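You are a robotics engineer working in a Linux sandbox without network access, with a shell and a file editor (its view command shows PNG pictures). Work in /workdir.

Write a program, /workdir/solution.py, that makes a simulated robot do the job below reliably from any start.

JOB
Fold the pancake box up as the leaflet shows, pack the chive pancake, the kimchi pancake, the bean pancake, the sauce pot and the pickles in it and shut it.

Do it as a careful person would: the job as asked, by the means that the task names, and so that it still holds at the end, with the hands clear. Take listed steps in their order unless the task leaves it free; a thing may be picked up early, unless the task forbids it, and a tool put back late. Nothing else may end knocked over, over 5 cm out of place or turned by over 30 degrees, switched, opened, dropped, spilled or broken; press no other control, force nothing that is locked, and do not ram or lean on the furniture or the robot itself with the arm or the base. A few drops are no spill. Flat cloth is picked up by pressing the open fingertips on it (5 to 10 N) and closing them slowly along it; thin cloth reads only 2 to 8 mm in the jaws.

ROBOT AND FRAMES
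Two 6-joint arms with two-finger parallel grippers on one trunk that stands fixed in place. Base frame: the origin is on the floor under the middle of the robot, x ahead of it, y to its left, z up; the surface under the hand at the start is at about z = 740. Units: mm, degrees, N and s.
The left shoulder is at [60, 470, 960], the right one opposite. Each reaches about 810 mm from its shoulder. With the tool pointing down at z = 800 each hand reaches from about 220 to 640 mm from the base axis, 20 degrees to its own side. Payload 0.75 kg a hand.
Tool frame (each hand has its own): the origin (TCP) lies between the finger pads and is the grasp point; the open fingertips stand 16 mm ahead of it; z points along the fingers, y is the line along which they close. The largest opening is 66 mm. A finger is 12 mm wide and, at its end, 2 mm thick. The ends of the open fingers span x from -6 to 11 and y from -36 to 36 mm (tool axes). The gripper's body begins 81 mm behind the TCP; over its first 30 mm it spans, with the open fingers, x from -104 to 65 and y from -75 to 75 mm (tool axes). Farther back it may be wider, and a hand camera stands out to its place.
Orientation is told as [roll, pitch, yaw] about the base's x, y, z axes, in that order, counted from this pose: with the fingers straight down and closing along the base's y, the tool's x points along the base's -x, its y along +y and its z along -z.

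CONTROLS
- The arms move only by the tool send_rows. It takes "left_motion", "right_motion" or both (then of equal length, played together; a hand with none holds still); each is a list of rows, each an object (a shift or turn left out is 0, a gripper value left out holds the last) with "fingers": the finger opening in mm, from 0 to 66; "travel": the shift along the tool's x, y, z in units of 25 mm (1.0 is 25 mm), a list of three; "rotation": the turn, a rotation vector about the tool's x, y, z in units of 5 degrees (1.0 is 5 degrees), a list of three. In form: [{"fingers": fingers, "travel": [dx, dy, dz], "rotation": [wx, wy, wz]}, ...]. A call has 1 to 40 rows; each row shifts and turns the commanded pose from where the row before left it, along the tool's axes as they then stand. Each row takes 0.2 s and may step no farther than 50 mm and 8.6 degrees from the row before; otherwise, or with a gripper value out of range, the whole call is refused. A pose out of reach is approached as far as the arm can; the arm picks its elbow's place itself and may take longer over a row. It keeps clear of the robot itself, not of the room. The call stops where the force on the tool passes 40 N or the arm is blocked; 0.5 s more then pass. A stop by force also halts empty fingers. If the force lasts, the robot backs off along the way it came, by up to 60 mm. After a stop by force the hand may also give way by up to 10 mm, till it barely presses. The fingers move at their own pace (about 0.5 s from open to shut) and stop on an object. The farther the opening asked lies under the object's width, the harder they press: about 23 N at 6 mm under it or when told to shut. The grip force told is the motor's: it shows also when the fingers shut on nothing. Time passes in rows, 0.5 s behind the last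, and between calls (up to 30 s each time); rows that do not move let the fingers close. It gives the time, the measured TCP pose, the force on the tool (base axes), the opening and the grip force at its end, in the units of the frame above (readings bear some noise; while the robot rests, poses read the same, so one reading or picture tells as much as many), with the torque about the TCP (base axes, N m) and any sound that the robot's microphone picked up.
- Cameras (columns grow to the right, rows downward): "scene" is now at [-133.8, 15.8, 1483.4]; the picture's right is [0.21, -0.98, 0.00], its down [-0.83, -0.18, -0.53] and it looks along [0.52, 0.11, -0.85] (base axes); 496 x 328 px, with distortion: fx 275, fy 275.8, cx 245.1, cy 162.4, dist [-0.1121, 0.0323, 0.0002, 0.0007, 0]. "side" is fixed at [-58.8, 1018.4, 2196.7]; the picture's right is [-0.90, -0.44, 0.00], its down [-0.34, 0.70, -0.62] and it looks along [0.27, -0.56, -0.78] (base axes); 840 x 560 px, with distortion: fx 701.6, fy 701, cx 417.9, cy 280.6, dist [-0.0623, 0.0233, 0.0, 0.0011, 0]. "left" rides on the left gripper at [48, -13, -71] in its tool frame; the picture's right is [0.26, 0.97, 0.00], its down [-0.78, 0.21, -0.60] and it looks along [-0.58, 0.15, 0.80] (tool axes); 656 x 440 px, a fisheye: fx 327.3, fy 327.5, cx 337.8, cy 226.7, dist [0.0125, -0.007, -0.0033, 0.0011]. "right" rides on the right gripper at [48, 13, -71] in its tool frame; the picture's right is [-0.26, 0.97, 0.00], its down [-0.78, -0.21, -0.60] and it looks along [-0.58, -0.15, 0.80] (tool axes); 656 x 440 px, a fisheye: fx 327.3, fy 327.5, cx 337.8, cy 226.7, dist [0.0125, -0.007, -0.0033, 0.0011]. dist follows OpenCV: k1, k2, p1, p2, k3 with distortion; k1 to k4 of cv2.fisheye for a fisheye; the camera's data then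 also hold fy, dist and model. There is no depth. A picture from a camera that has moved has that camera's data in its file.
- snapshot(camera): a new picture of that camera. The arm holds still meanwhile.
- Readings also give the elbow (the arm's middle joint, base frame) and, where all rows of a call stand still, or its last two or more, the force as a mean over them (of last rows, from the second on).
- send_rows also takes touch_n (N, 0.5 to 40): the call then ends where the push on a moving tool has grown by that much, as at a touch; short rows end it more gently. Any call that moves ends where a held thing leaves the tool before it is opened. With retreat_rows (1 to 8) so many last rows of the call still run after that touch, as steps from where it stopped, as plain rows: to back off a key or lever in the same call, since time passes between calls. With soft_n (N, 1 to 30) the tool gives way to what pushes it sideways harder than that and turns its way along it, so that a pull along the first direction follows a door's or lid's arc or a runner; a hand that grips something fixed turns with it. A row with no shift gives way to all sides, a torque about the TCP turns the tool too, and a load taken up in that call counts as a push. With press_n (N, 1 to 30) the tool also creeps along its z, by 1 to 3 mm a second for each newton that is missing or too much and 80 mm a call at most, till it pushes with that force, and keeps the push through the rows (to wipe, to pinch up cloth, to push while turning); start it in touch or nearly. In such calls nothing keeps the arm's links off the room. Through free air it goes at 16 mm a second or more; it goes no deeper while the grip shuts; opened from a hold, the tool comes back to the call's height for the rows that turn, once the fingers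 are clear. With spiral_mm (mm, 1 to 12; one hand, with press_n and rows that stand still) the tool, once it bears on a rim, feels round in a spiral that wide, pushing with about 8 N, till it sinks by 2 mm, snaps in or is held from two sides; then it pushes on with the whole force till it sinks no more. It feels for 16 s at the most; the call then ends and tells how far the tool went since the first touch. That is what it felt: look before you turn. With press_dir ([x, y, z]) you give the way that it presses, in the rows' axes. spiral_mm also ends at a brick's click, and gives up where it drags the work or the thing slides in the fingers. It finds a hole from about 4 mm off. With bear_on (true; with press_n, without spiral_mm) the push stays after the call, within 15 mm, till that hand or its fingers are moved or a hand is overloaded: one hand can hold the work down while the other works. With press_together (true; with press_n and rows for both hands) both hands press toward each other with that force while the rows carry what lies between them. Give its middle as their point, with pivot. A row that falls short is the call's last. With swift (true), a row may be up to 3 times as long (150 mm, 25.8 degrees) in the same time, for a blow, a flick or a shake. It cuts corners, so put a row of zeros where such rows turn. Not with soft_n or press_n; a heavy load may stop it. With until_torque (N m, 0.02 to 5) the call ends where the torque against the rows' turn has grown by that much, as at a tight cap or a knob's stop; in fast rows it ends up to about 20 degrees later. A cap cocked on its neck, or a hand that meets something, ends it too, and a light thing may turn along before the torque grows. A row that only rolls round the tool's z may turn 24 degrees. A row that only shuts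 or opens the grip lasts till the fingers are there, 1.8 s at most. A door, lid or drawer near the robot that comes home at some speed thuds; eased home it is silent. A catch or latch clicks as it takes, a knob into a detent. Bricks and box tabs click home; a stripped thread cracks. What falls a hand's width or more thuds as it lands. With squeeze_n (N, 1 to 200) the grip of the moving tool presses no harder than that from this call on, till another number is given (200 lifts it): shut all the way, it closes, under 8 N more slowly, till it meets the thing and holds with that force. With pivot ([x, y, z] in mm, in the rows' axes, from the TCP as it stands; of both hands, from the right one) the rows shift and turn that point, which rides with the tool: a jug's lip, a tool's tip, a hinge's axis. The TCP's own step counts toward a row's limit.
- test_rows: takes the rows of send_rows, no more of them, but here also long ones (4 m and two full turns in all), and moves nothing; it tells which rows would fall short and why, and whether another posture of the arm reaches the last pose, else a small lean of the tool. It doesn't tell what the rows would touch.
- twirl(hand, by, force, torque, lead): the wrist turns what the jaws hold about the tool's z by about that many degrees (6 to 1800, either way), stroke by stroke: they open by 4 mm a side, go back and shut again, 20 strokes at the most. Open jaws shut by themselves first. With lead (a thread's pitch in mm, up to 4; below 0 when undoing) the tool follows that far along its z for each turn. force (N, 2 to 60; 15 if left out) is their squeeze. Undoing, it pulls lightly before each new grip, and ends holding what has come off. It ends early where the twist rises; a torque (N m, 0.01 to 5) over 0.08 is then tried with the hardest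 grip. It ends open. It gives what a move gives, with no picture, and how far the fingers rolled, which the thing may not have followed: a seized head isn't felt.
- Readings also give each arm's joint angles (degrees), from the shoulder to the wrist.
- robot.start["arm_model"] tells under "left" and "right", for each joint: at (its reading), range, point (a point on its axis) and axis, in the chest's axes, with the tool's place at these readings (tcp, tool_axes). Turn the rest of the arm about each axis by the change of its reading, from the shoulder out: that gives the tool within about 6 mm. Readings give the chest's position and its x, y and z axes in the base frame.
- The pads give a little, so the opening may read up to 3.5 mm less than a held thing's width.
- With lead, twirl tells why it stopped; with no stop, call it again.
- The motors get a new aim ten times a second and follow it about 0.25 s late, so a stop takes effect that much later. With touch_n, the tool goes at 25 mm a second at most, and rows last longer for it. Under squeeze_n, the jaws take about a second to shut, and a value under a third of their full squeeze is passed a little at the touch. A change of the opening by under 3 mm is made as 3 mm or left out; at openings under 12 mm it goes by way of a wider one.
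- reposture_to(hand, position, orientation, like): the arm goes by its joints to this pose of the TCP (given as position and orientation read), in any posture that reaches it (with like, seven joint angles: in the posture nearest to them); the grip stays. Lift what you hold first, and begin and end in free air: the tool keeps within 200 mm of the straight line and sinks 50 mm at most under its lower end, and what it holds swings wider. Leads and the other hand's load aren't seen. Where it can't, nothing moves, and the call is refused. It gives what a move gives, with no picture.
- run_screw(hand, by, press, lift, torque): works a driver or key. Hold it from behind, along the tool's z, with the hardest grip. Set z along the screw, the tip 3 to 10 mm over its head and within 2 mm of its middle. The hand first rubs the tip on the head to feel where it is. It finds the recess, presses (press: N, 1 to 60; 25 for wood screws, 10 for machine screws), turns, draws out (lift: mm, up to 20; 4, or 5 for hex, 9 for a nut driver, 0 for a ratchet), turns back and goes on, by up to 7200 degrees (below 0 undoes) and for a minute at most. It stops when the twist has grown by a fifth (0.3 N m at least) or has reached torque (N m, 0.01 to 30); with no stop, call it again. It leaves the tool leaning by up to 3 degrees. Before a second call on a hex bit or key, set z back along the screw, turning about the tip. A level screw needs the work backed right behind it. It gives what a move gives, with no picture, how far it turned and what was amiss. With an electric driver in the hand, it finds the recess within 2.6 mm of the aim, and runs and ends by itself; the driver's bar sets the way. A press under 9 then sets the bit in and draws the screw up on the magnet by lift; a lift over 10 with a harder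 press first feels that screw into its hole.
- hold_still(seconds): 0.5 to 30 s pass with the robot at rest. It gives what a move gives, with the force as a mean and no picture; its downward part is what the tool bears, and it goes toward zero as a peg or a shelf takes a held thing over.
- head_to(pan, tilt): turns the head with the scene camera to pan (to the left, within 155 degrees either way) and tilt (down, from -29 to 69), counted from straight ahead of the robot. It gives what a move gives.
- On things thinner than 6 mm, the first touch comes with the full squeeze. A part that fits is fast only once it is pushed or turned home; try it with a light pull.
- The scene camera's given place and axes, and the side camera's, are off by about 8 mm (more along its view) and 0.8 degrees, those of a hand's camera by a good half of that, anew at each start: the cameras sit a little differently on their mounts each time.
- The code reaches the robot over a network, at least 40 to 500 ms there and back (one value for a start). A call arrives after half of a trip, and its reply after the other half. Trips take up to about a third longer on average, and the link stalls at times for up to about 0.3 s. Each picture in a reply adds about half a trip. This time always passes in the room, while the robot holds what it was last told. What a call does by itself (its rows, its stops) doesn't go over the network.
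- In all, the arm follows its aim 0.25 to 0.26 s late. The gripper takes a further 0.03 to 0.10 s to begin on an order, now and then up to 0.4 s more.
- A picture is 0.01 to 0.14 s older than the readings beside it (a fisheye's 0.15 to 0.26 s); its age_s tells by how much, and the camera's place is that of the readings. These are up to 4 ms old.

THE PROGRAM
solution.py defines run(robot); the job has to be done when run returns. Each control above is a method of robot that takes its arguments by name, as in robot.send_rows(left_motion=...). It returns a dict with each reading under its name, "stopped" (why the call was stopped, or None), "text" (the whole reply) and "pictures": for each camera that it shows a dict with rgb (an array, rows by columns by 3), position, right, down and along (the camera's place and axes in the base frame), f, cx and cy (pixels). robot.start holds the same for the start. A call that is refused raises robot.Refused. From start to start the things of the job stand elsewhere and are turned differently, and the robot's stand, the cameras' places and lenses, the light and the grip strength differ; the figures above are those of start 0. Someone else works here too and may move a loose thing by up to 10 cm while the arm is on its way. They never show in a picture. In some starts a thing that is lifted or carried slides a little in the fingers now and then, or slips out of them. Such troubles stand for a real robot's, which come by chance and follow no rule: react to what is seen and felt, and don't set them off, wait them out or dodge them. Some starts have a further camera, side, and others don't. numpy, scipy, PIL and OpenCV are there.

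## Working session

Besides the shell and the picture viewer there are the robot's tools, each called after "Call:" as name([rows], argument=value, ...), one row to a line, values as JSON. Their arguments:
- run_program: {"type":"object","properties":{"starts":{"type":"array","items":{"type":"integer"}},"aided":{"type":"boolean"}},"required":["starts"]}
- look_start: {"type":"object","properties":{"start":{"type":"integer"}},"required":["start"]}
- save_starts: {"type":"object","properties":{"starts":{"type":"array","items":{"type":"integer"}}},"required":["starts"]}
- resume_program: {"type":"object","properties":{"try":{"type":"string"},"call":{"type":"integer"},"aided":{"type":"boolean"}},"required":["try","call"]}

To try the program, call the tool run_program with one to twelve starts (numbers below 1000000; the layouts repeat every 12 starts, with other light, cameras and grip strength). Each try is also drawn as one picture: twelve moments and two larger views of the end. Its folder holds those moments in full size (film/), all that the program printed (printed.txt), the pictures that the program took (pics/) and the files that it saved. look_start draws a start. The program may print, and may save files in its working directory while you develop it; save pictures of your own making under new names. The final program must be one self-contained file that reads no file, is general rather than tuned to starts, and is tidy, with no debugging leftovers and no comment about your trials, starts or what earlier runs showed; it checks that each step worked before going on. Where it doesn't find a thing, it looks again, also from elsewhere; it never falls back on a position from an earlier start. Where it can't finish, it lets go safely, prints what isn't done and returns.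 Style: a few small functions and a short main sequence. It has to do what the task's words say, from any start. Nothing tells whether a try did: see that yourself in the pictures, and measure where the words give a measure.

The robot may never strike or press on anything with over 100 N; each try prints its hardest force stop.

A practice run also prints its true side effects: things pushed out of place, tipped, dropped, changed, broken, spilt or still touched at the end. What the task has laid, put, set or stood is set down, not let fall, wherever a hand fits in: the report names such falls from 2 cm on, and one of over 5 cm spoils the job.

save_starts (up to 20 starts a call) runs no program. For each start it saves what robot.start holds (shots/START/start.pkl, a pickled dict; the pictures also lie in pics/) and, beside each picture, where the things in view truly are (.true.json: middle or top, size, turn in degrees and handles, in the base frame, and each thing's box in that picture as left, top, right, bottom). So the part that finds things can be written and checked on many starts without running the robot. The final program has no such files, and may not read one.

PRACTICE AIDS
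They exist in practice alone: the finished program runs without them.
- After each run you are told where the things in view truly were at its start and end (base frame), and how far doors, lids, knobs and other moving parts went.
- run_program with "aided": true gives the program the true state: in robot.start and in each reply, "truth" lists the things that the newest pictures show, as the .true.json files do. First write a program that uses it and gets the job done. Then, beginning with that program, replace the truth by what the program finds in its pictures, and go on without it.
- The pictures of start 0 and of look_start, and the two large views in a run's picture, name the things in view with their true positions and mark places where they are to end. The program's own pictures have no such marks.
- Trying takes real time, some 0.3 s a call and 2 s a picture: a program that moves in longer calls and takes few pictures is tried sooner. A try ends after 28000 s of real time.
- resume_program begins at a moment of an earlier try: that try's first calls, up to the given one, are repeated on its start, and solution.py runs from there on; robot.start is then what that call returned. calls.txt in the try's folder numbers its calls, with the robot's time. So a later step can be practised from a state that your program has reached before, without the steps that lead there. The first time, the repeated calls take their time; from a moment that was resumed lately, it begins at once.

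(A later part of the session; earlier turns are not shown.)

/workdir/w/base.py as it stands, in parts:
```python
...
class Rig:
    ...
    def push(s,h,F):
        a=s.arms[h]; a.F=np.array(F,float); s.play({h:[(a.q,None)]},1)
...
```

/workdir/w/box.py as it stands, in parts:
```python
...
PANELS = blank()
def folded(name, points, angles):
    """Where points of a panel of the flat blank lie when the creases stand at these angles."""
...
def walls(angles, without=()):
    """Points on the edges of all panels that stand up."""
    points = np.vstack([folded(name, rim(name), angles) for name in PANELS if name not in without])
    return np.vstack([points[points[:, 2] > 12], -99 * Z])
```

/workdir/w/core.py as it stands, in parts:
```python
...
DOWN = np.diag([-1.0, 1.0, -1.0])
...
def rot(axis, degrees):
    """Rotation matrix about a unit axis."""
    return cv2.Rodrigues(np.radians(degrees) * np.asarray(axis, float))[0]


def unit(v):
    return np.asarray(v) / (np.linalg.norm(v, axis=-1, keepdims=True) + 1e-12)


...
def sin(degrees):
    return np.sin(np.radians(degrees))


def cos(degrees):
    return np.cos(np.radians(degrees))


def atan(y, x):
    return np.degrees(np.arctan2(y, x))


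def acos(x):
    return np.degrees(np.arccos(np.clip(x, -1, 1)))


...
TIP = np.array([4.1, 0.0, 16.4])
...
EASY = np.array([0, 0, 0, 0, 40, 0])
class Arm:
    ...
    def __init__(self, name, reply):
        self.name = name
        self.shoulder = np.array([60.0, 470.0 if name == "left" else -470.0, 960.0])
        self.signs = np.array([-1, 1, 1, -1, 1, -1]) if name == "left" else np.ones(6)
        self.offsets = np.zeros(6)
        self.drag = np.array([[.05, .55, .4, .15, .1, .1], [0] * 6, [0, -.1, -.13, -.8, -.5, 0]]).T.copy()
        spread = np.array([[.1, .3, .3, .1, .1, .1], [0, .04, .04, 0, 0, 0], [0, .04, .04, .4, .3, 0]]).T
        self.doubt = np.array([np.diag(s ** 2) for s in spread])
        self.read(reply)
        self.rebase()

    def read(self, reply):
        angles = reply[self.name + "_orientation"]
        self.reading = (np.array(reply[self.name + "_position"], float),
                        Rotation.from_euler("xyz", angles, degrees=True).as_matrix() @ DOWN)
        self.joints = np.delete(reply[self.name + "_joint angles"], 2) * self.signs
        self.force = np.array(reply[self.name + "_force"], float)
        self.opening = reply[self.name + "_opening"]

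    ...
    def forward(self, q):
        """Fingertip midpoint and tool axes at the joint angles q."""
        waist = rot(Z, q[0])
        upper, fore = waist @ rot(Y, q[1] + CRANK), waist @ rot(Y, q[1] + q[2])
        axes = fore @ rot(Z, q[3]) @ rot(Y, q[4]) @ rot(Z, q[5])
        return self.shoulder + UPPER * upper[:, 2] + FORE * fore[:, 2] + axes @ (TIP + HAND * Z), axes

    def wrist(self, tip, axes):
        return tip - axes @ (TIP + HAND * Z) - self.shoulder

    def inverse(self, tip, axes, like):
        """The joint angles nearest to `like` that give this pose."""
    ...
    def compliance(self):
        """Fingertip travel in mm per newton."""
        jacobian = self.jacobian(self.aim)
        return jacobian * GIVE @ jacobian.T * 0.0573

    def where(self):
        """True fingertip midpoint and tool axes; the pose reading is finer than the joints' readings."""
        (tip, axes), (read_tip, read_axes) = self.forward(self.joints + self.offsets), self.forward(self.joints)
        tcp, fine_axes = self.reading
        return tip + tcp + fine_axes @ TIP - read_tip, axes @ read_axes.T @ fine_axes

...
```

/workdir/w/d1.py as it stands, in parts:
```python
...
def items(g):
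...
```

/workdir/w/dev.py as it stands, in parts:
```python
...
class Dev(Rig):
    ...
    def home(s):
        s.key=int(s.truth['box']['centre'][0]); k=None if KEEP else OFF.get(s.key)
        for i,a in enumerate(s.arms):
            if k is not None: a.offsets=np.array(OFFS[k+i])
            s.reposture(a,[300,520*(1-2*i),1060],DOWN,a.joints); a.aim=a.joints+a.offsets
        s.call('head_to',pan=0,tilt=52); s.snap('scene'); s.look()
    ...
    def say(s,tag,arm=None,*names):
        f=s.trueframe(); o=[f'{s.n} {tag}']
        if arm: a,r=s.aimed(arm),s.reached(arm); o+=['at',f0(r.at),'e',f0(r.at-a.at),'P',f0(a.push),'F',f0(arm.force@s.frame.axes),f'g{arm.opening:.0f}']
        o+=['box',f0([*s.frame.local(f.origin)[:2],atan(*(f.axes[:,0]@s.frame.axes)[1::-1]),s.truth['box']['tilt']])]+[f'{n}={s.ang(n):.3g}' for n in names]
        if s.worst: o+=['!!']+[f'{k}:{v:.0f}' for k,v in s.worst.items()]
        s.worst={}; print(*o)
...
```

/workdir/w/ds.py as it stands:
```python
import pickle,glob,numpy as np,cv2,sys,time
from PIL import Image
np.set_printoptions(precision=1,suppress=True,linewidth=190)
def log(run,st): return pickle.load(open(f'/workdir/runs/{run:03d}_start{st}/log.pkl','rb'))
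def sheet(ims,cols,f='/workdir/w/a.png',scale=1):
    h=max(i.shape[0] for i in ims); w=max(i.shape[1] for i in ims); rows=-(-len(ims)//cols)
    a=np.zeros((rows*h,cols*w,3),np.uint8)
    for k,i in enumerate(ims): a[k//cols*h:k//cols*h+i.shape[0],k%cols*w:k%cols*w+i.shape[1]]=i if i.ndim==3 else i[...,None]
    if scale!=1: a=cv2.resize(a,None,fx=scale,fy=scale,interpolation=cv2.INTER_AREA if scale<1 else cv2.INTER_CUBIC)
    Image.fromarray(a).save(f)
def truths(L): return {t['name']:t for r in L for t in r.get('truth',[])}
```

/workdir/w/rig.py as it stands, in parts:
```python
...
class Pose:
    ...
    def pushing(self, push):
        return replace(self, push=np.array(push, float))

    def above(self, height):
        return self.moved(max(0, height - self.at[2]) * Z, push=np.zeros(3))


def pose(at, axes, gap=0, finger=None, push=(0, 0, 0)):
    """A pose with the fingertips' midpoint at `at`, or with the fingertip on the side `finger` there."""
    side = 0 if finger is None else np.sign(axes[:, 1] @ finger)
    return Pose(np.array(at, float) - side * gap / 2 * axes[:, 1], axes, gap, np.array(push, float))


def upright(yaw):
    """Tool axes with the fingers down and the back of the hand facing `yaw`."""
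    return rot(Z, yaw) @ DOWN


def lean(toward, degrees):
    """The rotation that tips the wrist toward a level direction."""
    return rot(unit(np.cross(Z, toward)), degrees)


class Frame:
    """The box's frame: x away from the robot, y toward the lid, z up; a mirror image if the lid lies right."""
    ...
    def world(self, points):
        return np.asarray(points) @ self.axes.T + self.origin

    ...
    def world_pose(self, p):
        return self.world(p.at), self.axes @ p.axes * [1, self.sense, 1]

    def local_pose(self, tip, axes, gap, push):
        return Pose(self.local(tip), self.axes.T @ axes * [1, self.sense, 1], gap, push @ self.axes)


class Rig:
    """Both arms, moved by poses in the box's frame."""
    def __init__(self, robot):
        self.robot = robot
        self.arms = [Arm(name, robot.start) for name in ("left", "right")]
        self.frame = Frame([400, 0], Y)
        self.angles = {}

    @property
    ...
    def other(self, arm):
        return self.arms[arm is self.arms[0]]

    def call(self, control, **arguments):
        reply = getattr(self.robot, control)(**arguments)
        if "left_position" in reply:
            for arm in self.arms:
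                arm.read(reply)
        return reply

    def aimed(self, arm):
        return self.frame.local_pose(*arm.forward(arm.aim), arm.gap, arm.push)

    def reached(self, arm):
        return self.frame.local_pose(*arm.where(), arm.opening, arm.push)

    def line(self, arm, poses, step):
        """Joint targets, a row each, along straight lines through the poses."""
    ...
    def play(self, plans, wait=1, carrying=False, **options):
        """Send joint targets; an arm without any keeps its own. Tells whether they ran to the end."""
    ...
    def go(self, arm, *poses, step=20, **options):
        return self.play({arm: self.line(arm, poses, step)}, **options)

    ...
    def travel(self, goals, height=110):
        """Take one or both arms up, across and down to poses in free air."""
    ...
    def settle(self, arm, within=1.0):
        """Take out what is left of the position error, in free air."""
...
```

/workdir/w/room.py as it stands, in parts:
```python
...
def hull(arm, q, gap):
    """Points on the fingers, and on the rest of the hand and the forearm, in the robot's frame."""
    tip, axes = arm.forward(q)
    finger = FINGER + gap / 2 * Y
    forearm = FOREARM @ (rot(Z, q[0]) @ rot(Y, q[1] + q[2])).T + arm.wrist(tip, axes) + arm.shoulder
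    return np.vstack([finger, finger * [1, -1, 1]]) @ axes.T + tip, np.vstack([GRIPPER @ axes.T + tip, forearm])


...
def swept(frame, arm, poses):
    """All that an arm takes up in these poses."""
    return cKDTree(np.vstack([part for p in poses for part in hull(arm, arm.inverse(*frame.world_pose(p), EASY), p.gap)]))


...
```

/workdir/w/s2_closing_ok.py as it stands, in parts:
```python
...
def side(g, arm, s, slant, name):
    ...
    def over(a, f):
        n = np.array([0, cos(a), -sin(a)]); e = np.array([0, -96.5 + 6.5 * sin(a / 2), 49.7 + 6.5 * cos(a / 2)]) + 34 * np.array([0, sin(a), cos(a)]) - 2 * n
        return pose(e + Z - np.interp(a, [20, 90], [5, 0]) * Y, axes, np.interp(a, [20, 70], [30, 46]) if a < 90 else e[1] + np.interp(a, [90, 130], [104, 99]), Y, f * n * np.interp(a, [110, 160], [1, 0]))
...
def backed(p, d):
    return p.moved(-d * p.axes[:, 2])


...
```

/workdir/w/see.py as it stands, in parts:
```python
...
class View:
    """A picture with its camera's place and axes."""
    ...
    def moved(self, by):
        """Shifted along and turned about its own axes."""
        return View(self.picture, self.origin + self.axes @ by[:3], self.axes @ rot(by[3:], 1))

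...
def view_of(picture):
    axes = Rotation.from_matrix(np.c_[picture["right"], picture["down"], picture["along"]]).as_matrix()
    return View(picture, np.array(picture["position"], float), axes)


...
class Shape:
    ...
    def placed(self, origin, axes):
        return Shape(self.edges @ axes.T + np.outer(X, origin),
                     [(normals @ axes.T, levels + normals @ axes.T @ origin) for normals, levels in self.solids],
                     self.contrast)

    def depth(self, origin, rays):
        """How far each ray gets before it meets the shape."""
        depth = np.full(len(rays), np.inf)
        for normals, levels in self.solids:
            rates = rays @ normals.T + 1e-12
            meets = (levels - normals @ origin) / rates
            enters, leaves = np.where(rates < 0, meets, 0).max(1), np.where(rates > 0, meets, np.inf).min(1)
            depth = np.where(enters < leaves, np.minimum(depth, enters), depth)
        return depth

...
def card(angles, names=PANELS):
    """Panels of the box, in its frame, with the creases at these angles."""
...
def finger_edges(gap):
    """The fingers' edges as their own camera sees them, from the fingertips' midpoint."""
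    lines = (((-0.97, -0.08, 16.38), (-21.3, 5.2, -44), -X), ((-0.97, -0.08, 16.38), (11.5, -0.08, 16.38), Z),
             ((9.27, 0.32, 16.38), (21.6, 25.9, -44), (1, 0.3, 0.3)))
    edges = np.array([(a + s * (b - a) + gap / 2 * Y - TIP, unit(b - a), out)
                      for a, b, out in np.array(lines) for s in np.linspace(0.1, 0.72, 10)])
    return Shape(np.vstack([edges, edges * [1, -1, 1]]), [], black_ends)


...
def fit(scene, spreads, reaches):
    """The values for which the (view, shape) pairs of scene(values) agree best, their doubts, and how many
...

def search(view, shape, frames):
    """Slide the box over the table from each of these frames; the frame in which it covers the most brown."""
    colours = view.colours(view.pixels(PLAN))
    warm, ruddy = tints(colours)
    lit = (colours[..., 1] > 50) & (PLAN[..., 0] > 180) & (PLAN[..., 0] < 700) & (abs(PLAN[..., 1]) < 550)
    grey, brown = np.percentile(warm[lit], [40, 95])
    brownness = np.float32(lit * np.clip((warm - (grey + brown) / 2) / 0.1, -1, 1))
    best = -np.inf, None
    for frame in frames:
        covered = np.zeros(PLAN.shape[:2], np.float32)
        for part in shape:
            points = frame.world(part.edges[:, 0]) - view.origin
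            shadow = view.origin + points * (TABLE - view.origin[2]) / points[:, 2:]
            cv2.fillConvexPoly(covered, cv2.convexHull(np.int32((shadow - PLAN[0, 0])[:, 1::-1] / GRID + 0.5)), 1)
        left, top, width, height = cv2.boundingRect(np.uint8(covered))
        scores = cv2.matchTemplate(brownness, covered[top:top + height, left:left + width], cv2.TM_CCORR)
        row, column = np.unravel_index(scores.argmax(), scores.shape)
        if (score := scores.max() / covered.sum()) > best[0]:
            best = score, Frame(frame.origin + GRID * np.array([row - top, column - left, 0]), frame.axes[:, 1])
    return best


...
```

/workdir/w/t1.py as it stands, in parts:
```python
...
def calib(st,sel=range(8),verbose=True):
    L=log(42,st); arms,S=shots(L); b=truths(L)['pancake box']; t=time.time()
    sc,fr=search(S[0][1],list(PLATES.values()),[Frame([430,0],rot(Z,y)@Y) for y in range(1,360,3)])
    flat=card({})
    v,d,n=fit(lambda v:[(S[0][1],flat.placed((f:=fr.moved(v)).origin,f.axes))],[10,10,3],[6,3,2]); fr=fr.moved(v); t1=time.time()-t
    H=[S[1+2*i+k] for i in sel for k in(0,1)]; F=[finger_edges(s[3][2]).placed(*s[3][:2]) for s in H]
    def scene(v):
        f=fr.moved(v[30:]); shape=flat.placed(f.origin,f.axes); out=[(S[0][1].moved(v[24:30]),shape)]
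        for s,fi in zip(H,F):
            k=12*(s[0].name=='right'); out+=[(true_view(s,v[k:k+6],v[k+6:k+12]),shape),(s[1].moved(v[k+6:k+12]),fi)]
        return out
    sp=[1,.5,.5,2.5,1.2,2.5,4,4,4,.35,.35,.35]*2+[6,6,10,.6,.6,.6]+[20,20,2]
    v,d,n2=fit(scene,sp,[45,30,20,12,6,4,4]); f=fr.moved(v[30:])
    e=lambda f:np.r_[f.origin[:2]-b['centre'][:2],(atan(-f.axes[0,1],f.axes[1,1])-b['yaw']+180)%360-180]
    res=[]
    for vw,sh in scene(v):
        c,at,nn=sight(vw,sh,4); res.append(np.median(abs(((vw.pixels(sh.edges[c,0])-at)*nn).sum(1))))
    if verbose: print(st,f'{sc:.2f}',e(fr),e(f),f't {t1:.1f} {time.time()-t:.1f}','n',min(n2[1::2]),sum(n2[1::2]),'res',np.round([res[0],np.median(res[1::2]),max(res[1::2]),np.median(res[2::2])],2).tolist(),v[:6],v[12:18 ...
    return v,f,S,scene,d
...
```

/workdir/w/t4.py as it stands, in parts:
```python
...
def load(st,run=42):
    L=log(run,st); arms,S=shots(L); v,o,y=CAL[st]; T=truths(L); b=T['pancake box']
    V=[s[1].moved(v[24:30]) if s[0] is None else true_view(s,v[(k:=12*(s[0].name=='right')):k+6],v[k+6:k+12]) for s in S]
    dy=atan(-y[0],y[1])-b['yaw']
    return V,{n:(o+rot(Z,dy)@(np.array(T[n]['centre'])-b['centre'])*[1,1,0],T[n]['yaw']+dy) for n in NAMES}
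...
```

```bash
cd /workdir/w; cat > eyes.py <<'E'


# ---------------------------------------------------------------- looking

class Trouble(Exception):
    """A step that cannot be done."""


def raw_view(rig, camera):
    return view_of(rig.call("snapshot", camera=camera)["pictures"][camera])


def corrected(view, arm, joints, errors):
    """A hand's view, given the offsets of the arm's six joints and the six errors of its camera's mount."""
    (tip, axes), (read_tip, read_axes) = arm.forward(joints + errors[:6]), arm.forward(joints)
    view, turn = view.moved(errors[6:]), axes @ read_axes.T
    return View(view.picture, tip + turn @ (view.origin - read_tip), turn @ view.axes)


def hand_view(rig, arm):
    return corrected(raw_view(rig, arm.name), arm, arm.joints, np.r_[arm.offsets, arm.mount])


def head_view(rig):
    """The table as the head sees it, with both hands out of the way."""
    rig.travel({arm: rig.frame.local_pose(arm.shoulder * [0, 1.1, 0] + [300, 0, 1040], DOWN, 66) for arm in rig.arms}, 260)
    return raw_view(rig, "scene").moved(rig.head_mount)


def find_box(rig, view):
    """Where the box roughly lies, from the head's view."""
    parts = [card(rig.angles, [name]) for name in PANELS]
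    turns = range(-40, 41, 2) if rig.angles else range(1, 360, 2)
    score, frame = search(view, parts, [rig.frame.moved([0, 0, turn]) for turn in turns])
    if score < 0.4:
        raise Trouble("the box is not to be seen")
    return frame.moved(fit(lambda by: [(view, card(rig.angles).within(frame.moved(by)))], [10, 10, 3], [6, 3, 2])[0])


STATIONS = [(-60, 150, 90, 0, 10, 45), (-70, 120, 70, -15, 25, 0), (0, 140, 70, -10, 35, 90), (30, 200, 110, 10, 20, 120),
            (-80, 230, 140, 15, 0, 60), (-70, 130, 120, 20, 40, 20), (-40, 250, 180, 10, 45, 70), (-100, 130, 170, -10, 15, -30)]


def calibrate(rig):
    """Look at the flat box from many sides, and fit its place with the errors of the joints and cameras."""
    head = head_view(rig)
    frame, flat, shots = find_box(rig, head), card({}), []
    rig.frame = Frame([400, 0], Y)
    for x, y, z, *tilt in STATIONS:
        rig.travel({arm: pose([x, rig.side(arm) * y, z], rig.tilted(arm, *tilt), 66) for arm in rig.arms}, 0)
        for index, arm in enumerate(rig.arms):
            fingers = finger_edges(arm.opening).placed(*arm.reading)
            shots.append((index, raw_view(rig, arm.name), arm.joints, fingers))

    def scene(values):
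        shape = flat.within(frame.moved(values[30:]))
        pairs = [(head.moved(values[24:30]), shape)]
        for index, view, joints, fingers in shots:
            errors = values[12 * index:12 * index + 12]
            pairs += [(corrected(view, rig.arms[index], joints, errors), shape), (view.moved(errors[6:]), fingers)]
        return pairs
    spreads = 2 * [1, 0.5, 0.5, 2.5, 1.5, 2.5, 4, 4, 4, 0.35, 0.35, 0.35] + [8, 8, 12, 0.7, 0.7, 0.7, 20, 20, 2]
    values, _, agreeing = fit(scene, spreads, [45, 30, 20, 12, 6, 4, 4])
    rig.say(f'calibrated {sorted(agreeing[1::2])[:3]} {values[:6]} {values[12:18]}')  #DEV
    if sorted(agreeing[1::2])[2] < 50:
        return False
    for arm, errors in zip(rig.arms, (values[:12], values[12:24])):
        arm.offsets, arm.mount, arm.aim = errors[:6], errors[6:], arm.aim + errors[:6]
    rig.head_mount, rig.frame = values[24:30], frame.moved(values[30:])
    return True


def watch(rig, *arms):
    """Take hands to where they overlook the box."""
    def post(arm):
        if arm is rig.back and rig.angles.get("back"):
            return pose([-60, 240, 265], rig.tilted(arm, -5, 0, 0), 66)
        return pose([-60, rig.side(arm) * 150, 150], rig.tilted(arm, -10, 15, 0), 66)
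    rig.travel({arm: post(arm) for arm in arms}, 250 if rig.back in arms and rig.angles.get("back") else 110)


def look(rig, *unsure):
    """Find the box's place anew from both hands' pictures, and the angles of the creases named."""
    views = [hand_view(rig, arm) for arm in rig.arms]
    rig.truly(views, unsure)  #DEV
E
cat > fold.py <<'E'


# ---------------------------------------------------------------- holding and moving the box

def heel(axes):
    """How far a slanted fingertip's lower corner lies under its middle."""
    return 5 * abs(axes[2, 0])


def hold(rig, arm, x, y, tilt, z=4, force=18):
    """Pin the box to the table with shut fingertips."""
    axes = rig.tilted(arm, *tilt)
    spot = pose([x, y, z + heel(axes)], axes)
    rig.approach(arm, spot.moved(10 * Z))
    rig.go(arm, spot, spot.pushing(-force * Z), step=5)


def work(rig, arm, *poses, step=3, wait=1):
    """Move one hand while the other, which holds the box, leans against its push."""
    holder, plan = rig.other(arm), rig.line(arm, poses, step)
    against = [(holder.aim, holder.gap, holder.push * Z - 0.6 * push * [1, 1, 0]) for _, _, push in plan]
    rig.play({arm: plan, holder: against}, wait)


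def insist(rig, arm, most, seconds):
    """Push harder, up to `most` newtons, till the fingers are where they should be; then let the crease set."""
    for _ in range(4):
        aim = rig.aimed(arm)
        way = unit(aim.push)
        lag = (aim.at - rig.reached(arm).at) @ way
        give = unit(arm.push) @ arm.compliance() @ unit(arm.push)
        if lag < 1 or aim.push @ way > most - 0.05:
            break
        work(rig, arm, aim.pushing(aim.push + min(lag / give, most / 4, most - aim.push @ way) * way))
    rig.call("hold_still", seconds=seconds)


def on_the_way(frame, x, share):
    """The box's frame when it has made this share of the way to lie square, x in front of the robot."""
    return frame.moved(share * np.array([x - frame.origin[0], -frame.origin[1], -atan(*frame.axes[1::-1, 0])]))


def place(rig, x):
    """Drag the box, under a fingertip of each hand, till it lies square, x in front of the robot."""
    spots = {rig.front: pose([55, -45, 5], rig.tilted(rig.front, -8, 18, 0)),
             rig.back: pose([-55, 55, 5], rig.tilted(rig.back, -8, 18, 0))}
    for _ in range(5):
        start, goal = rig.frame, on_the_way(rig.frame, x, 1)
        shift, turn = np.linalg.norm(goal.origin - start.origin), acos(start.axes[0, 0])
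        rig.say(f'place {shift:.0f} {turn:.1f}')  #DEV
        if shift < 8 and turn < 2:
            return
        rig.travel({arm: spot.above(15) for arm, spot in spots.items()})
        rig.play({arm: rig.line(arm, [spot, spot.pushing(-9 * Z)], 4) for arm, spot in spots.items()})
        plans = {arm: [] for arm in spots}
        for share in np.linspace(0, 1, int(shift / 6 + turn) + 3):
            rig.frame = on_the_way(start, x, share)
            for arm, spot in spots.items():
                friction = 3.5 * unit(goal.world(spot.at) - start.world(spot.at))
                plans[arm].append((arm.inverse(*rig.frame.world_pose(spot), arm.aim), 0, friction - 9 * Z))
        rig.play(plans, 3)
        rig.say('drag', rig.back); rig.say('drag', rig.front)  #DEV
        watch(rig, *rig.arms)
        look(rig)
    raise Trouble("the box does not slide to where both hands reach it")


# ---------------------------------------------------------------- folding

def crease(rig, arm, name, least, bend):
    """Bend a crease, a little farther each time, till it stays at `least` degrees or more."""
    for extra in (0, 4, 7, 10):
        bend(extra)
        watch(rig, arm)
        look(rig, name)
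        if rig.angles[name] >= least - extra / 3:
            return
    raise Trouble(f"the box's {name} does not stay folded")


def prying(hinge, out, length, axes, lift, push):
    """Poses that press an open finger on a flat panel's edge, lift it by friction, and let it go."""
    def finger(reach, z, slope, inward=0, upward=0):
        return pose(hinge + reach * out + (z + heel(axes)) * Z, lean(out, slope) @ axes, 66, out, upward * Z - inward * out)
    r = length - 1
    return ([finger(r + 7, 10, 10), finger(r + 6, 0, 10, 0, -3), finger(r, 0, 10, 0.4 * push, -3), finger(r, 0, 12, push, -2)],
            [finger(r * cos(a), r * sin(a), 12 + a / 3, push, lift * min(a / 18, 1) - push * sin(a)) for a in range(6, 37, 6)],
            [finger(r * cos(25), r * sin(25), 20, 0.6 * push), finger(r, r * sin(12), 20), finger(r + 7, r * sin(12), 20)])


def pry(rig, arm, *panel):
    """Bend a flat panel just enough that a fingertip fits under it."""
    touch, lift, release = prying(*panel)
    rig.approach(arm, touch[0])
    work(rig, arm, *touch[1:], step=2)
    rig.say('in', arm)  #DEV
    work(rig, arm, *lift, step=5, wait=3)
    rig.say('lift', arm)  #DEV
    work(rig, arm, *release, step=5)
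    rig.say('rel', arm); rig.truly([hand_view(rig, arm)], ['pry'], False)  #DEV


def on_edge(hinge, out, length, axes, angle, force, hug):
    """An open finger under a panel's edge at this angle, pushing it on with `force` and toward its crease with `hug`."""
    along, onward = cos(angle) * out + sin(angle) * Z, cos(angle) * Z - sin(angle) * out
    edge, steep = hinge + 1.5 * Z + length * along - 1.5 * onward, max(angle, 62)
    tip = edge - min(np.interp(angle, [25, 70], [8, 13]), edge[2]) * (cos(steep) * out + sin(steep) * Z)
    return pose(tip + heel(axes) * Z, axes, np.interp(angle, [20, 90], [60, 30]), out,
                force * onward - np.interp(angle, [30, 70], [min(hug, 3 * force), 0]) * along)


ENDS = {"far": 1, "near": -1}
SIDE_TILTS = {"near": ((0, 20, 90), (0, 36, 65)), "far": ((0, 38, 90), (0, 36, 105))}


def on_side(rig, end, angle, force):
    out = ENDS[end] * X
    axes = lean(out, np.interp(angle, [50, 110], [22, 8])) @ rig.tilted(rig.back, *SIDE_TILTS[end][0])
    return on_edge(101.5 * out + 50 * Y, out, 48.2, axes, angle, force, 6)


def fold_side(rig, end):
    """Raise a side and bend it far over, so that it springs back to upright."""
    arm, name, out = rig.back, end + " side", ENDS[end] * X

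    def bend(extra):
        now = rig.angles.get(name, 0)
        first, most = max(8, now - 15), 152 + extra * (now > 60)
        if now < 8:
            pry(rig, arm, 101.5 * out + 50 * Y, out, 48.2, rig.tilted(arm, *SIDE_TILTS[end][0]), 7, 13.3)
        rig.approach(arm, on_side(rig, end, first, 0).moved(8 * out), 110 * (now >= 8))
        work(rig, arm, on_side(rig, end, first, 0),
             *[on_side(rig, end, a, np.interp(a, [first - 4, first + 25, 135, 150], [0, 6.5, 6.5, 9]))
               for a in np.linspace(first + 2, most, 15)], step=6)
        rig.say('arc', arm)  #DEV
        insist(rig, arm, 13 + extra / 2, 5)
        rig.say('held', arm)  #DEV
        work(rig, arm, *[on_side(rig, end, a, max(0, a - 88) / 8.6) for a in range(140, 69, -10)], step=6)
        rig.angles[name] = 90
    place(rig, {"near": 450, "far": 370}[end])
    hold(rig, rig.front, 35 * ENDS[end], 0, SIDE_TILTS[end][1])
    look(rig)
    crease(rig, arm, name, 86, bend)


EARS = {"far back ear": ((0, 25, 60), -32, (-28, 27, 90)), "near back ear": ((26, 15, 36), -48, (29, 29, 92)),
        "far front ear": ((-21, 1, 53), 68, (-25, 29, 97)), "near front ear": ((0, 25, 60), 61, (27, 31, 89))}


def propping(rig, holder, name, gap):
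    """One fingertip on the floor of the box and, when wide open, the other against the inside of the ear's side."""
    sign, (_, y, tilt) = ENDS[name.split()[0]], EARS[name]
    axes = rig.tilted(holder, *tilt)
    span, z = 66 * abs(axes[:, 1]), 4 + heel(axes)
    return pose([sign * (98.5 + 0.14 * (z + span[2]) - span[0] - 5 * abs(axes[0, 0])), y, z], axes, gap, -sign * X)


def on_ear(rig, arm, name, angle, force):
    """Shut fingers behind an ear's upper edge when the ear stands at this angle."""
    out, way, axes = ENDS[name.split()[0]] * X, rig.side(arm) * Y, rig.tilted(arm, *EARS[name][0])
    up, inward = sin(86) * Z + cos(86) * out, cos(86) * Z - sin(86) * out
    along, onward = cos(angle) * way + sin(angle) * inward, cos(angle) * inward - sin(angle) * way
    shaft = 18 * axes[:, 2] / (axes[:, 2] @ up)
    edge = 101.5 * out + 93.3 * way + 1.5 * Z + 46 * up + (np.interp(angle, [0, 60], [42, 36]) + shaft @ along / 2) * along
    return pose(edge - max(9, 4 - shaft @ onward) * onward - shaft, axes, push=force * onward)


def tap_side(rig, arm, name):
    """Nudge a side, which the prop has eased outward, upright again."""
    sign, axes = ENDS[name.split()[0]], rig.aimed(arm).axes
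    shaft = 15 * axes[:, 2] / axes[2, 2]
    touch = pose([sign * (103 + max(8 - sign * shaft[0], 4)), -85 - shaft[1], 34], axes)
    rig.go(arm, on_ear(rig, arm, name, 20, 0), touch.moved(22 * sign * X))
    work(rig, arm, touch.pushing(-2 * sign * X))
    rig.say('tap', arm)  #DEV
    work(rig, arm, touch.moved(22 * sign * X))


def fold_ear(rig, name):
    """Turn an ear far in, so that it springs back to square, while the other hand props its side."""
    arm, most, least = (rig.back, 160, 90) if "back" in name else (rig.front, 143, 80)
    holder = rig.other(arm)

    def bend(extra):
        first = 45 if rig.angles.get(name, 0) > 60 else -40
        rig.go(holder, propping(rig, holder, name, 66).pushing(-14 * Z), step=3)
        rig.travel({arm: on_ear(rig, arm, name, first, 0)}, 75)
        work(rig, arm, *[on_ear(rig, arm, name, a, np.interp(a, [-20, 10], [0, 1.6]))
                         for a in np.linspace(first + 10, most + extra, 15)], step=9)
        insist(rig, arm, 4, 3)
        rig.say('held', arm)  #DEV
        work(rig, arm, *[on_ear(rig, arm, name, a, max(0, a - 85) / 38) for a in np.linspace(135, 70, 6)], step=9)
        rig.go(holder, propping(rig, holder, name, 40).pushing(-14 * Z), step=3)
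        if arm is rig.front:
            tap_side(rig, arm, name)
        rig.angles[name] = least + 5
    watch(rig, *rig.arms)
    place(rig, 395)
    loose = propping(rig, holder, name, 40)
    rig.approach(holder, loose.moved(10 * Z))
    rig.go(holder, loose, loose.pushing(-14 * Z), step=3)
    look(rig)
    crease(rig, arm, name, least, bend)


def on_front(angle, force):
    axes = lean(-Y, np.interp(angle, [50, 95], [22, 0])) @ lean(-X, 10) @ DOWN
    return on_edge(-96.5 * Y, -Y, 100.5, axes, angle, force, 3)


def raise_front(rig):
    """Bend the front wall up against the ears."""
    arm = rig.front

    def bend(extra):
        pry(rig, arm, -96.5 * Y, -Y, 100.5, DOWN, 3.3, 6.5 + extra / 3)
        work(rig, arm, on_front(4, 0).moved(-8 * Y))
        work(rig, arm, on_front(4, 0), on_front(4, 1),
             *[on_front(a, np.interp(a, [5, 35], [1, 3.3])) for a in np.linspace(10, 95, 12)], step=8, wait=8)
        rig.say('up', arm)  #DEV
        work(rig, arm, *[on_front(a, np.interp(a, [50, 95], [0, 3.3])) for a in np.linspace(90, 35, 6)], step=8)
        rig.angles["front"] = 47
    watch(rig, *rig.arms)
    place(rig, 395)
    hold(rig, rig.back, 13, 38, (8, 27, 68))
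    look(rig)
    crease(rig, arm, "front", 38, bend)


def rolling():
    """Poses that push the front wall upright, and the inner wall over its top and down inside."""
    axes = lean(-X, 10) @ DOWN

    def upright_at(a):
        onward = np.array([0, sin(a), cos(a)])
        return pose([0, -96.5 - 86 * cos(a), 1.5 + 86 * sin(a)] - 4 * onward, lean(-Y, np.interp(a, [60, 95], [25, 0])) @ axes,
                    np.interp(a, [40, 95], [0, 30]), Y, np.interp(a, [45, 90], [0, 3]) * onward)

    def over_at(a):
        along, onward = np.array([0, sin(a), cos(a)]), np.array([0, cos(a), -sin(a)])
        tip = [0, -96.5 + 6.5 * sin(a / 2), 50.7 + 6.5 * cos(a / 2)] + 34 * along - 2 * onward
        gap = np.interp(a, [20, 70], [30, 46]) if a < 90 else tip[1] + np.interp(a, [90, 130], [104, 99])
        return pose(tip - np.interp(a, [20, 90], [5, 0]) * Y, axes, gap, Y, np.interp(a, [0, 80, 110, 160], [3, 7, 7, 0]) * onward)
    return [upright_at(a) for a in np.linspace(42, 90, 6)], [over_at(a) for a in range(30, 141, 10)]


def lock_front(rig):
    """Roll the inner wall over the ears, pinch the double wall and press its tabs home."""
    arm, (up, over) = rig.front, rolling()
    axes = over[0].axes

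    def bend(_):
        rig.approach(arm, up[0].moved(-25 * Y))
        work(rig, arm, *up, step=8)
        rig.say('up', arm)  #DEV
        work(rig, arm, *over, step=5)
        rig.say('over', arm)  #DEV
        work(rig, arm, pose([0, -85, 20], axes, 28), pose([0, -85, 7], axes, 28, push=-5 * Z))
        rig.say('down', arm)  #DEV
        work(rig, arm, pose([0, -93.3, 7], axes, 8), pose([0, -93.3, 7], axes), step=2, wait=5)
        rig.say('shut', arm)  #DEV
        work(rig, arm, pose([0, -93.3, 4], axes, push=-6 * Z), step=2, wait=5)
        pinched = arm.opening < 12
        work(rig, arm, pose([0, -93.3, 8], axes, 22), wait=5)
        rig.go(arm, pose([0, -93.3, 70], axes, 22))
        if pinched:
            rig.approach(arm, pose([0, -93.3, 62], axes), 0)
            rig.go(arm, pose([0, -93.3, 54], axes, push=-10 * Z), pose([0, -93.3, 54], axes, push=-26 * Z), step=3, wait=3)
            rig.say('press', arm)  #DEV
        rig.angles.update(front=90, top=90, inner=90)
    crease(rig, arm, "front", 85, bend)


def raise_back(rig):
    """Bend the back wall up by the far end of the lid."""
    arm = rig.back

    def hook(a):
        return pose([0, 96.5 + 247.5 * cos(a), 2 + 247.5 * sin(a)], lean(Y, np.interp(a, [40, 95], [48, 36])) @ DOWN, 66, Y)

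    def bend(extra):
        pry(rig, arm, 96.5 * Y, Y, 271.5, DOWN, 1.2, 7 + extra / 3)
        work(rig, arm, hook(1).moved(30 * Y), hook(1), step=8)
        work(rig, arm, *map(hook, np.linspace(3, 103, 14)), step=14, wait=15)
        rig.say('up', arm)  #DEV
        work(rig, arm, *map(hook, np.linspace(95, 38, 8)), step=14)
        rig.go(arm, rig.aimed(arm).backed(50))
        rig.angles.update(back=38, lid=7)
    watch(rig, *rig.arms)
    place(rig, 395)
    hold(rig, rig.front, 0, 0, (0, 25, 90))
    look(rig)
    crease(rig, arm, "back", 25, bend)


def jaws(rig, name, along, swing, roll, spot, gap, sink=0):
    """Jaws that reach round a rim of the lid, at a spot (outward, upward) from the crease of the panel there."""
    _, out, crease_at, _ = PANELS[name]
    axis = np.cross(out, Z)
    y = rot(axis, roll) @ Z
    z = rot(y, swing) @ rot(axis, roll) @ -out
    at = (crease_at + spot[0]) * out + along * abs(axis) + (1.5 + spot[1]) * Z
    at, *ends = folded("lid", at + [0 * Z, np.cross(z, y), -y, z], {**rig.angles, "back": rig.angles["back"] - sink})
    return pose(at, (ends - at).T, gap)


def twist(rig, name, along, swing, most, sink=0):
    """Take a wing or the flap between the fingers and turn it about its crease."""
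    arm = rig.back

    def grip(a, gap=0):
        spot = (27 - sink / 2) * np.array([cos(a), sin(a)])
        return jaws(rig, name, along, swing, a, spot, gap, np.interp(a, [55, most], [0, sink]))
    rig.travel({arm: grip(0, 60).backed(50)}, 265)
    rig.go(arm, grip(0, 60))
    rig.settle(arm)
    rig.go(arm, grip(0), wait=4)
    rig.say('grip', arm)  #DEV
    if arm.opening > 1:
        rig.go(arm, *map(grip, np.linspace(0, most, 8)), wait=5)
        rig.say('twist', arm)  #DEV
        rig.go(arm, *map(grip, np.linspace(most, most - 56, 4)))
        rig.angles[name] = 0.52 * most
    loose = rig.aimed(arm).moved(0, gap=24)
    rig.go(arm, loose, wait=3)
    rig.go(arm, loose.backed(45))


def squeeze(rig, name, most):
    """Press a half-folded wing nearly flat on the lid, with one finger behind the lid."""
    arm, sign = rig.back, ENDS[name.split()[0]]

    def grip(a, more):
        tip, edge = np.array([-23, -1.5]), 40 * np.array([cos(a), sin(a)])
        roll = atan(*(edge - tip))
        spot = (tip + edge) / 2 + np.clip(roll / 8, -3, 3) * np.array([cos(roll), -sin(roll)])
        return jaws(rig, name, 293, sign * (90 - 0.37 * roll), -roll, spot, np.linalg.norm(edge - tip) + more)
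    wide = jaws(rig, name, 293, sign * 87, -10, (-3, 20), 66)
    rig.travel({arm: wide.backed(85)}, 250)
    rig.go(arm, wide)
    rig.settle(arm)
    rig.go(arm, grip(73, -2).moved(0, gap=66), grip(73, -2), wait=3)
    rig.say('touch', arm)  #DEV
    rig.go(arm, *[grip(a, np.interp(a, [73, 150], [-2, -5])) for a in np.linspace(73, most, 9)], step=4, wait=25)
    rig.say('squeeze', arm)  #DEV
    rig.go(arm, grip(135, -2), grip(112, -1), grip(92, 2), wide, step=4, wait=3)
    rig.go(arm, wide.backed(85))
    rig.angles[name] = 88


def fold_wing(rig, end):
    name = end + " wing"
    crease(rig, rig.back, name, 55, lambda extra: twist(rig, name, 292, 68 * ENDS[end], 130))
    crease(rig, rig.back, name, 84, lambda extra: squeeze(rig, name, 156 + extra / 2))


def fold_flap(rig):
    crease(rig, rig.back, "flap", 50, lambda extra: twist(rig, "flap", -30, 20, 115 + extra, 20))


def fold_box(rig):
    for end in ("near", "far"):
        fold_side(rig, end)
    for name in EARS:
        fold_ear(rig, name)
    raise_front(rig)
    lock_front(rig)
    raise_back(rig)
    for end in ENDS:
        fold_wing(rig, end)
    fold_flap(rig)
E
python3 - <<'E'
s=open('rig.py').read()
s=s.replace('''    def above(self, height):''','''    def backed(self, distance):
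        return self.moved(-distance * self.axes[:, 2])

    def above(self, height):''')
s=s.replace('''def local_pose(self, tip, axes, gap, push):''','''def local_pose(self, tip, axes, gap, push=0 * Z):''')
s=s.replace('''        self.angles = {}
''','''        self.head_mount = np.zeros(6)
        self.angles, self.foods = {}, {}
''')
s=s.replace('''    def call(self, control''','''    def side(self, arm):
        return 1 if arm is self.back else -1

    def tilted(self, arm, ahead, aside, yaw):
        """Tool axes that lean away from the robot and toward the arm's own side, and are turned inward."""
        return lean(X, ahead) @ lean(self.side(arm) * Y, aside) @ upright(-self.side(arm) * yaw)

    def call(self, control''')
s+='''
    def approach(self, arm, goal, height=110):
        self.travel({arm: goal}, height)
        self.settle(arm)
'''
open('rig.py','w').write(s)
s=open('core.py').read().replace("self.offsets = np.zeros(6)","self.offsets, self.mount = np.zeros(6), np.zeros(6)"); open('core.py','w').write(s)
s=open('see.py').read()
s=s.replace('''    def depth(self''','''    def within(self, frame):
        return self.placed(frame.origin, frame.axes)

    def depth(self''').replace("+ gap / 2 * Y - TIP,","+ gap / 2 * Y,").replace("as their own camera sees them, from the fingertips' midpoint","as their own camera sees them, in the tool's frame").replace("def search(view, shape, frames)","def search(view, parts, frames)").replace("for part in shape:","for part in parts:")
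open('see.py','w').write(s)
s=open('t1.py').read().replace("finger_edges(s[3][2]).placed(*s[3][:2])","finger_edges(s[3][2]).placed(s[3][0]-s[3][1]@TIP,s[3][1])"); open('t1.py','w').write(s)
E
cat > tune.py <<'E'
from ds import *
for f in('core','rig','box','see','room','eyes','fold'): exec(compile(open(f+'.py').read(),f+'.py','exec'))
class R: start=pickle.load(open('../shots/7/start.pkl','rb'))
g=Rig(R)
def why(arm,poses,hands=None,card=None):
    out={}; last=None
    for p in poses:
        tip,axes=g.frame.world_pose(p); q=arm.inverse(tip,axes,EASY if last is None else last)
        f,b=hull(arm,q,p.gap); P=np.vstack([f,b]); x,y,z=P.T
        d=dict(reach=590-np.linalg.norm(arm.wrist(tip,axes)),q2=5*(69-q[1]),q4=2*(168-abs(q[3])),q5=3*min(123-q[4],q[4]+102),sing=2*(abs(q[4])-8),q6=2*(168-abs(q[5])),plat=np.hypot(np.maximum(x-175,0),np.maximum(z-833,0)).min()-40,leaf=np.where((abs(y)<330)&(z<1020),615+.4*(z-740)-x,99).min(),table=b[:,2].min()-760)
        if hands: d['hands']=hands.query(P,distance_upper_bound=70)[0].min()-12
        if card: d['card']=3*(card.query(P,distance_upper_bound=30)[0].min()-3)
        for k,v in d.items(): out[k]=min(out.get(k,99),v)
        last=q
    k=min(out,key=out.get); return round(out[k],1),k
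def opt(score,ranges,cap=22,tries=300):
    least,liked,most=np.array(ranges,float).T; rnd=np.random.default_rng(0)
    worth=lambda v:min(score(*v)[0],cap)-10*np.linalg.norm((v-liked)/(most-least+1e-9))
    top,tw=liked,worth(liked); first=score(*liked)
    for s in np.geomspace(.4,.02,tries):
        v=np.clip(top+s*(most-least)*rnd.normal(size=len(top))*(rnd.random(len(top))<.5),least,most).round()
        if (n:=worth(v))>tw: top,tw=v,n
    print(*first,'->',top.astype(int).tolist(),*score(*top))
if __name__=='__main__':
    for end,x in(('near',450),('near',440),('far',370),('far',395)):
        g.frame=Frame([x,0],Y); out=ENDS[end]*X; g.angles={'near side':90} if end=='far' else {}
        def sc(a,hx,hy,h0,h1,h2):
            SIDE_TILTS[end]=((0,a,90),(h0,h1,h2)); P=prying(101.5*out+50*Y,out,48.2,g.tilted(g.back,0,a,90),0,0)
            path=[P[0][0].above(110),P[0][1],P[1][-1],on_side(g,end,8,0).moved(8*out)]+[on_side(g,end,t,0) for t in(50,90,125,160)]
            return min(why(g.back,path),why(g.front,[pose([hx,hy,7],g.tilted(g.front,h0,h1,h2))],swept(g.frame,g.back,path)))
        s=ENDS[end]; T=SIDE_TILTS[end]; print(end,x,end=' '); opt(sc,[(10,T[0][1],45),sorted([20*s,35*s,40*s]),(-40,0,20),(-20,0,20),(15,36,50),(0,T[1][2],130)],tries=150)
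    g.frame=Frame([395,0],Y); g.angles={'near side':88,'far side':88}
    for name,(t,y,h) in list(EARS.items()):
        arm=g.back if 'back' in name else g.front; H=g.other(arm); s=ENDS[name.split()[0]]; cd=cKDTree(g.frame.world(walls(g.angles,[name.split()[0]+' side'])))
        def sc(*v):
            EARS[name]=(v[:3],v[3],v[4:]); path=[on_ear(g,arm,name,a,0) for a in(-40,20,70,120,165 if arm is g.back else 150)]; path+=[path[0].above(75),path[2].above(110)]
            return min(why(arm,path),why(H,[propping(g,H,name,66)],swept(g.frame,arm,path),cd),why(H,[propping(g,H,name,40).above(110)]))
        print(name,end=' '); opt(sc,[(-30,t[0],30),(0,t[1],40),(-20,t[2],120),(-70,y,70),sorted([-22*s,h[0],-38*s]),(0,h[1],50),(65,h[2],115)]); g.angles[name]=88
E
python3 tune.py
```

```text
near 450 -6.9 plat -> [20, -35, 0, 0, 36, 65] -6.9 plat
near 440 -16.9 plat -> [20, -35, 0, 0, 36, 65] -16.9 plat
far 370 9.1 reach -> [39, 35, 4, 1, 36, 106] 10.7 table
far 395 -33.2 q2 -> [45, 35, 3, 1, 36, 105] -10.5 q2
far back ear 1.5 sing -> [7, 28, 71, -47, -26, 19, 90] 22.0 hands
near back ear 17.7 hands -> [27, 15, 35, -54, 29, 28, 92] 22.0 plat
far front ear 1.8 sing -> [-19, 1, 53, 64, -22, 39, 100] 19.6 table
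near front ear -17.8 plat -> [30, 15, 115, 61, 28, 34, 79] 20.7 table
```

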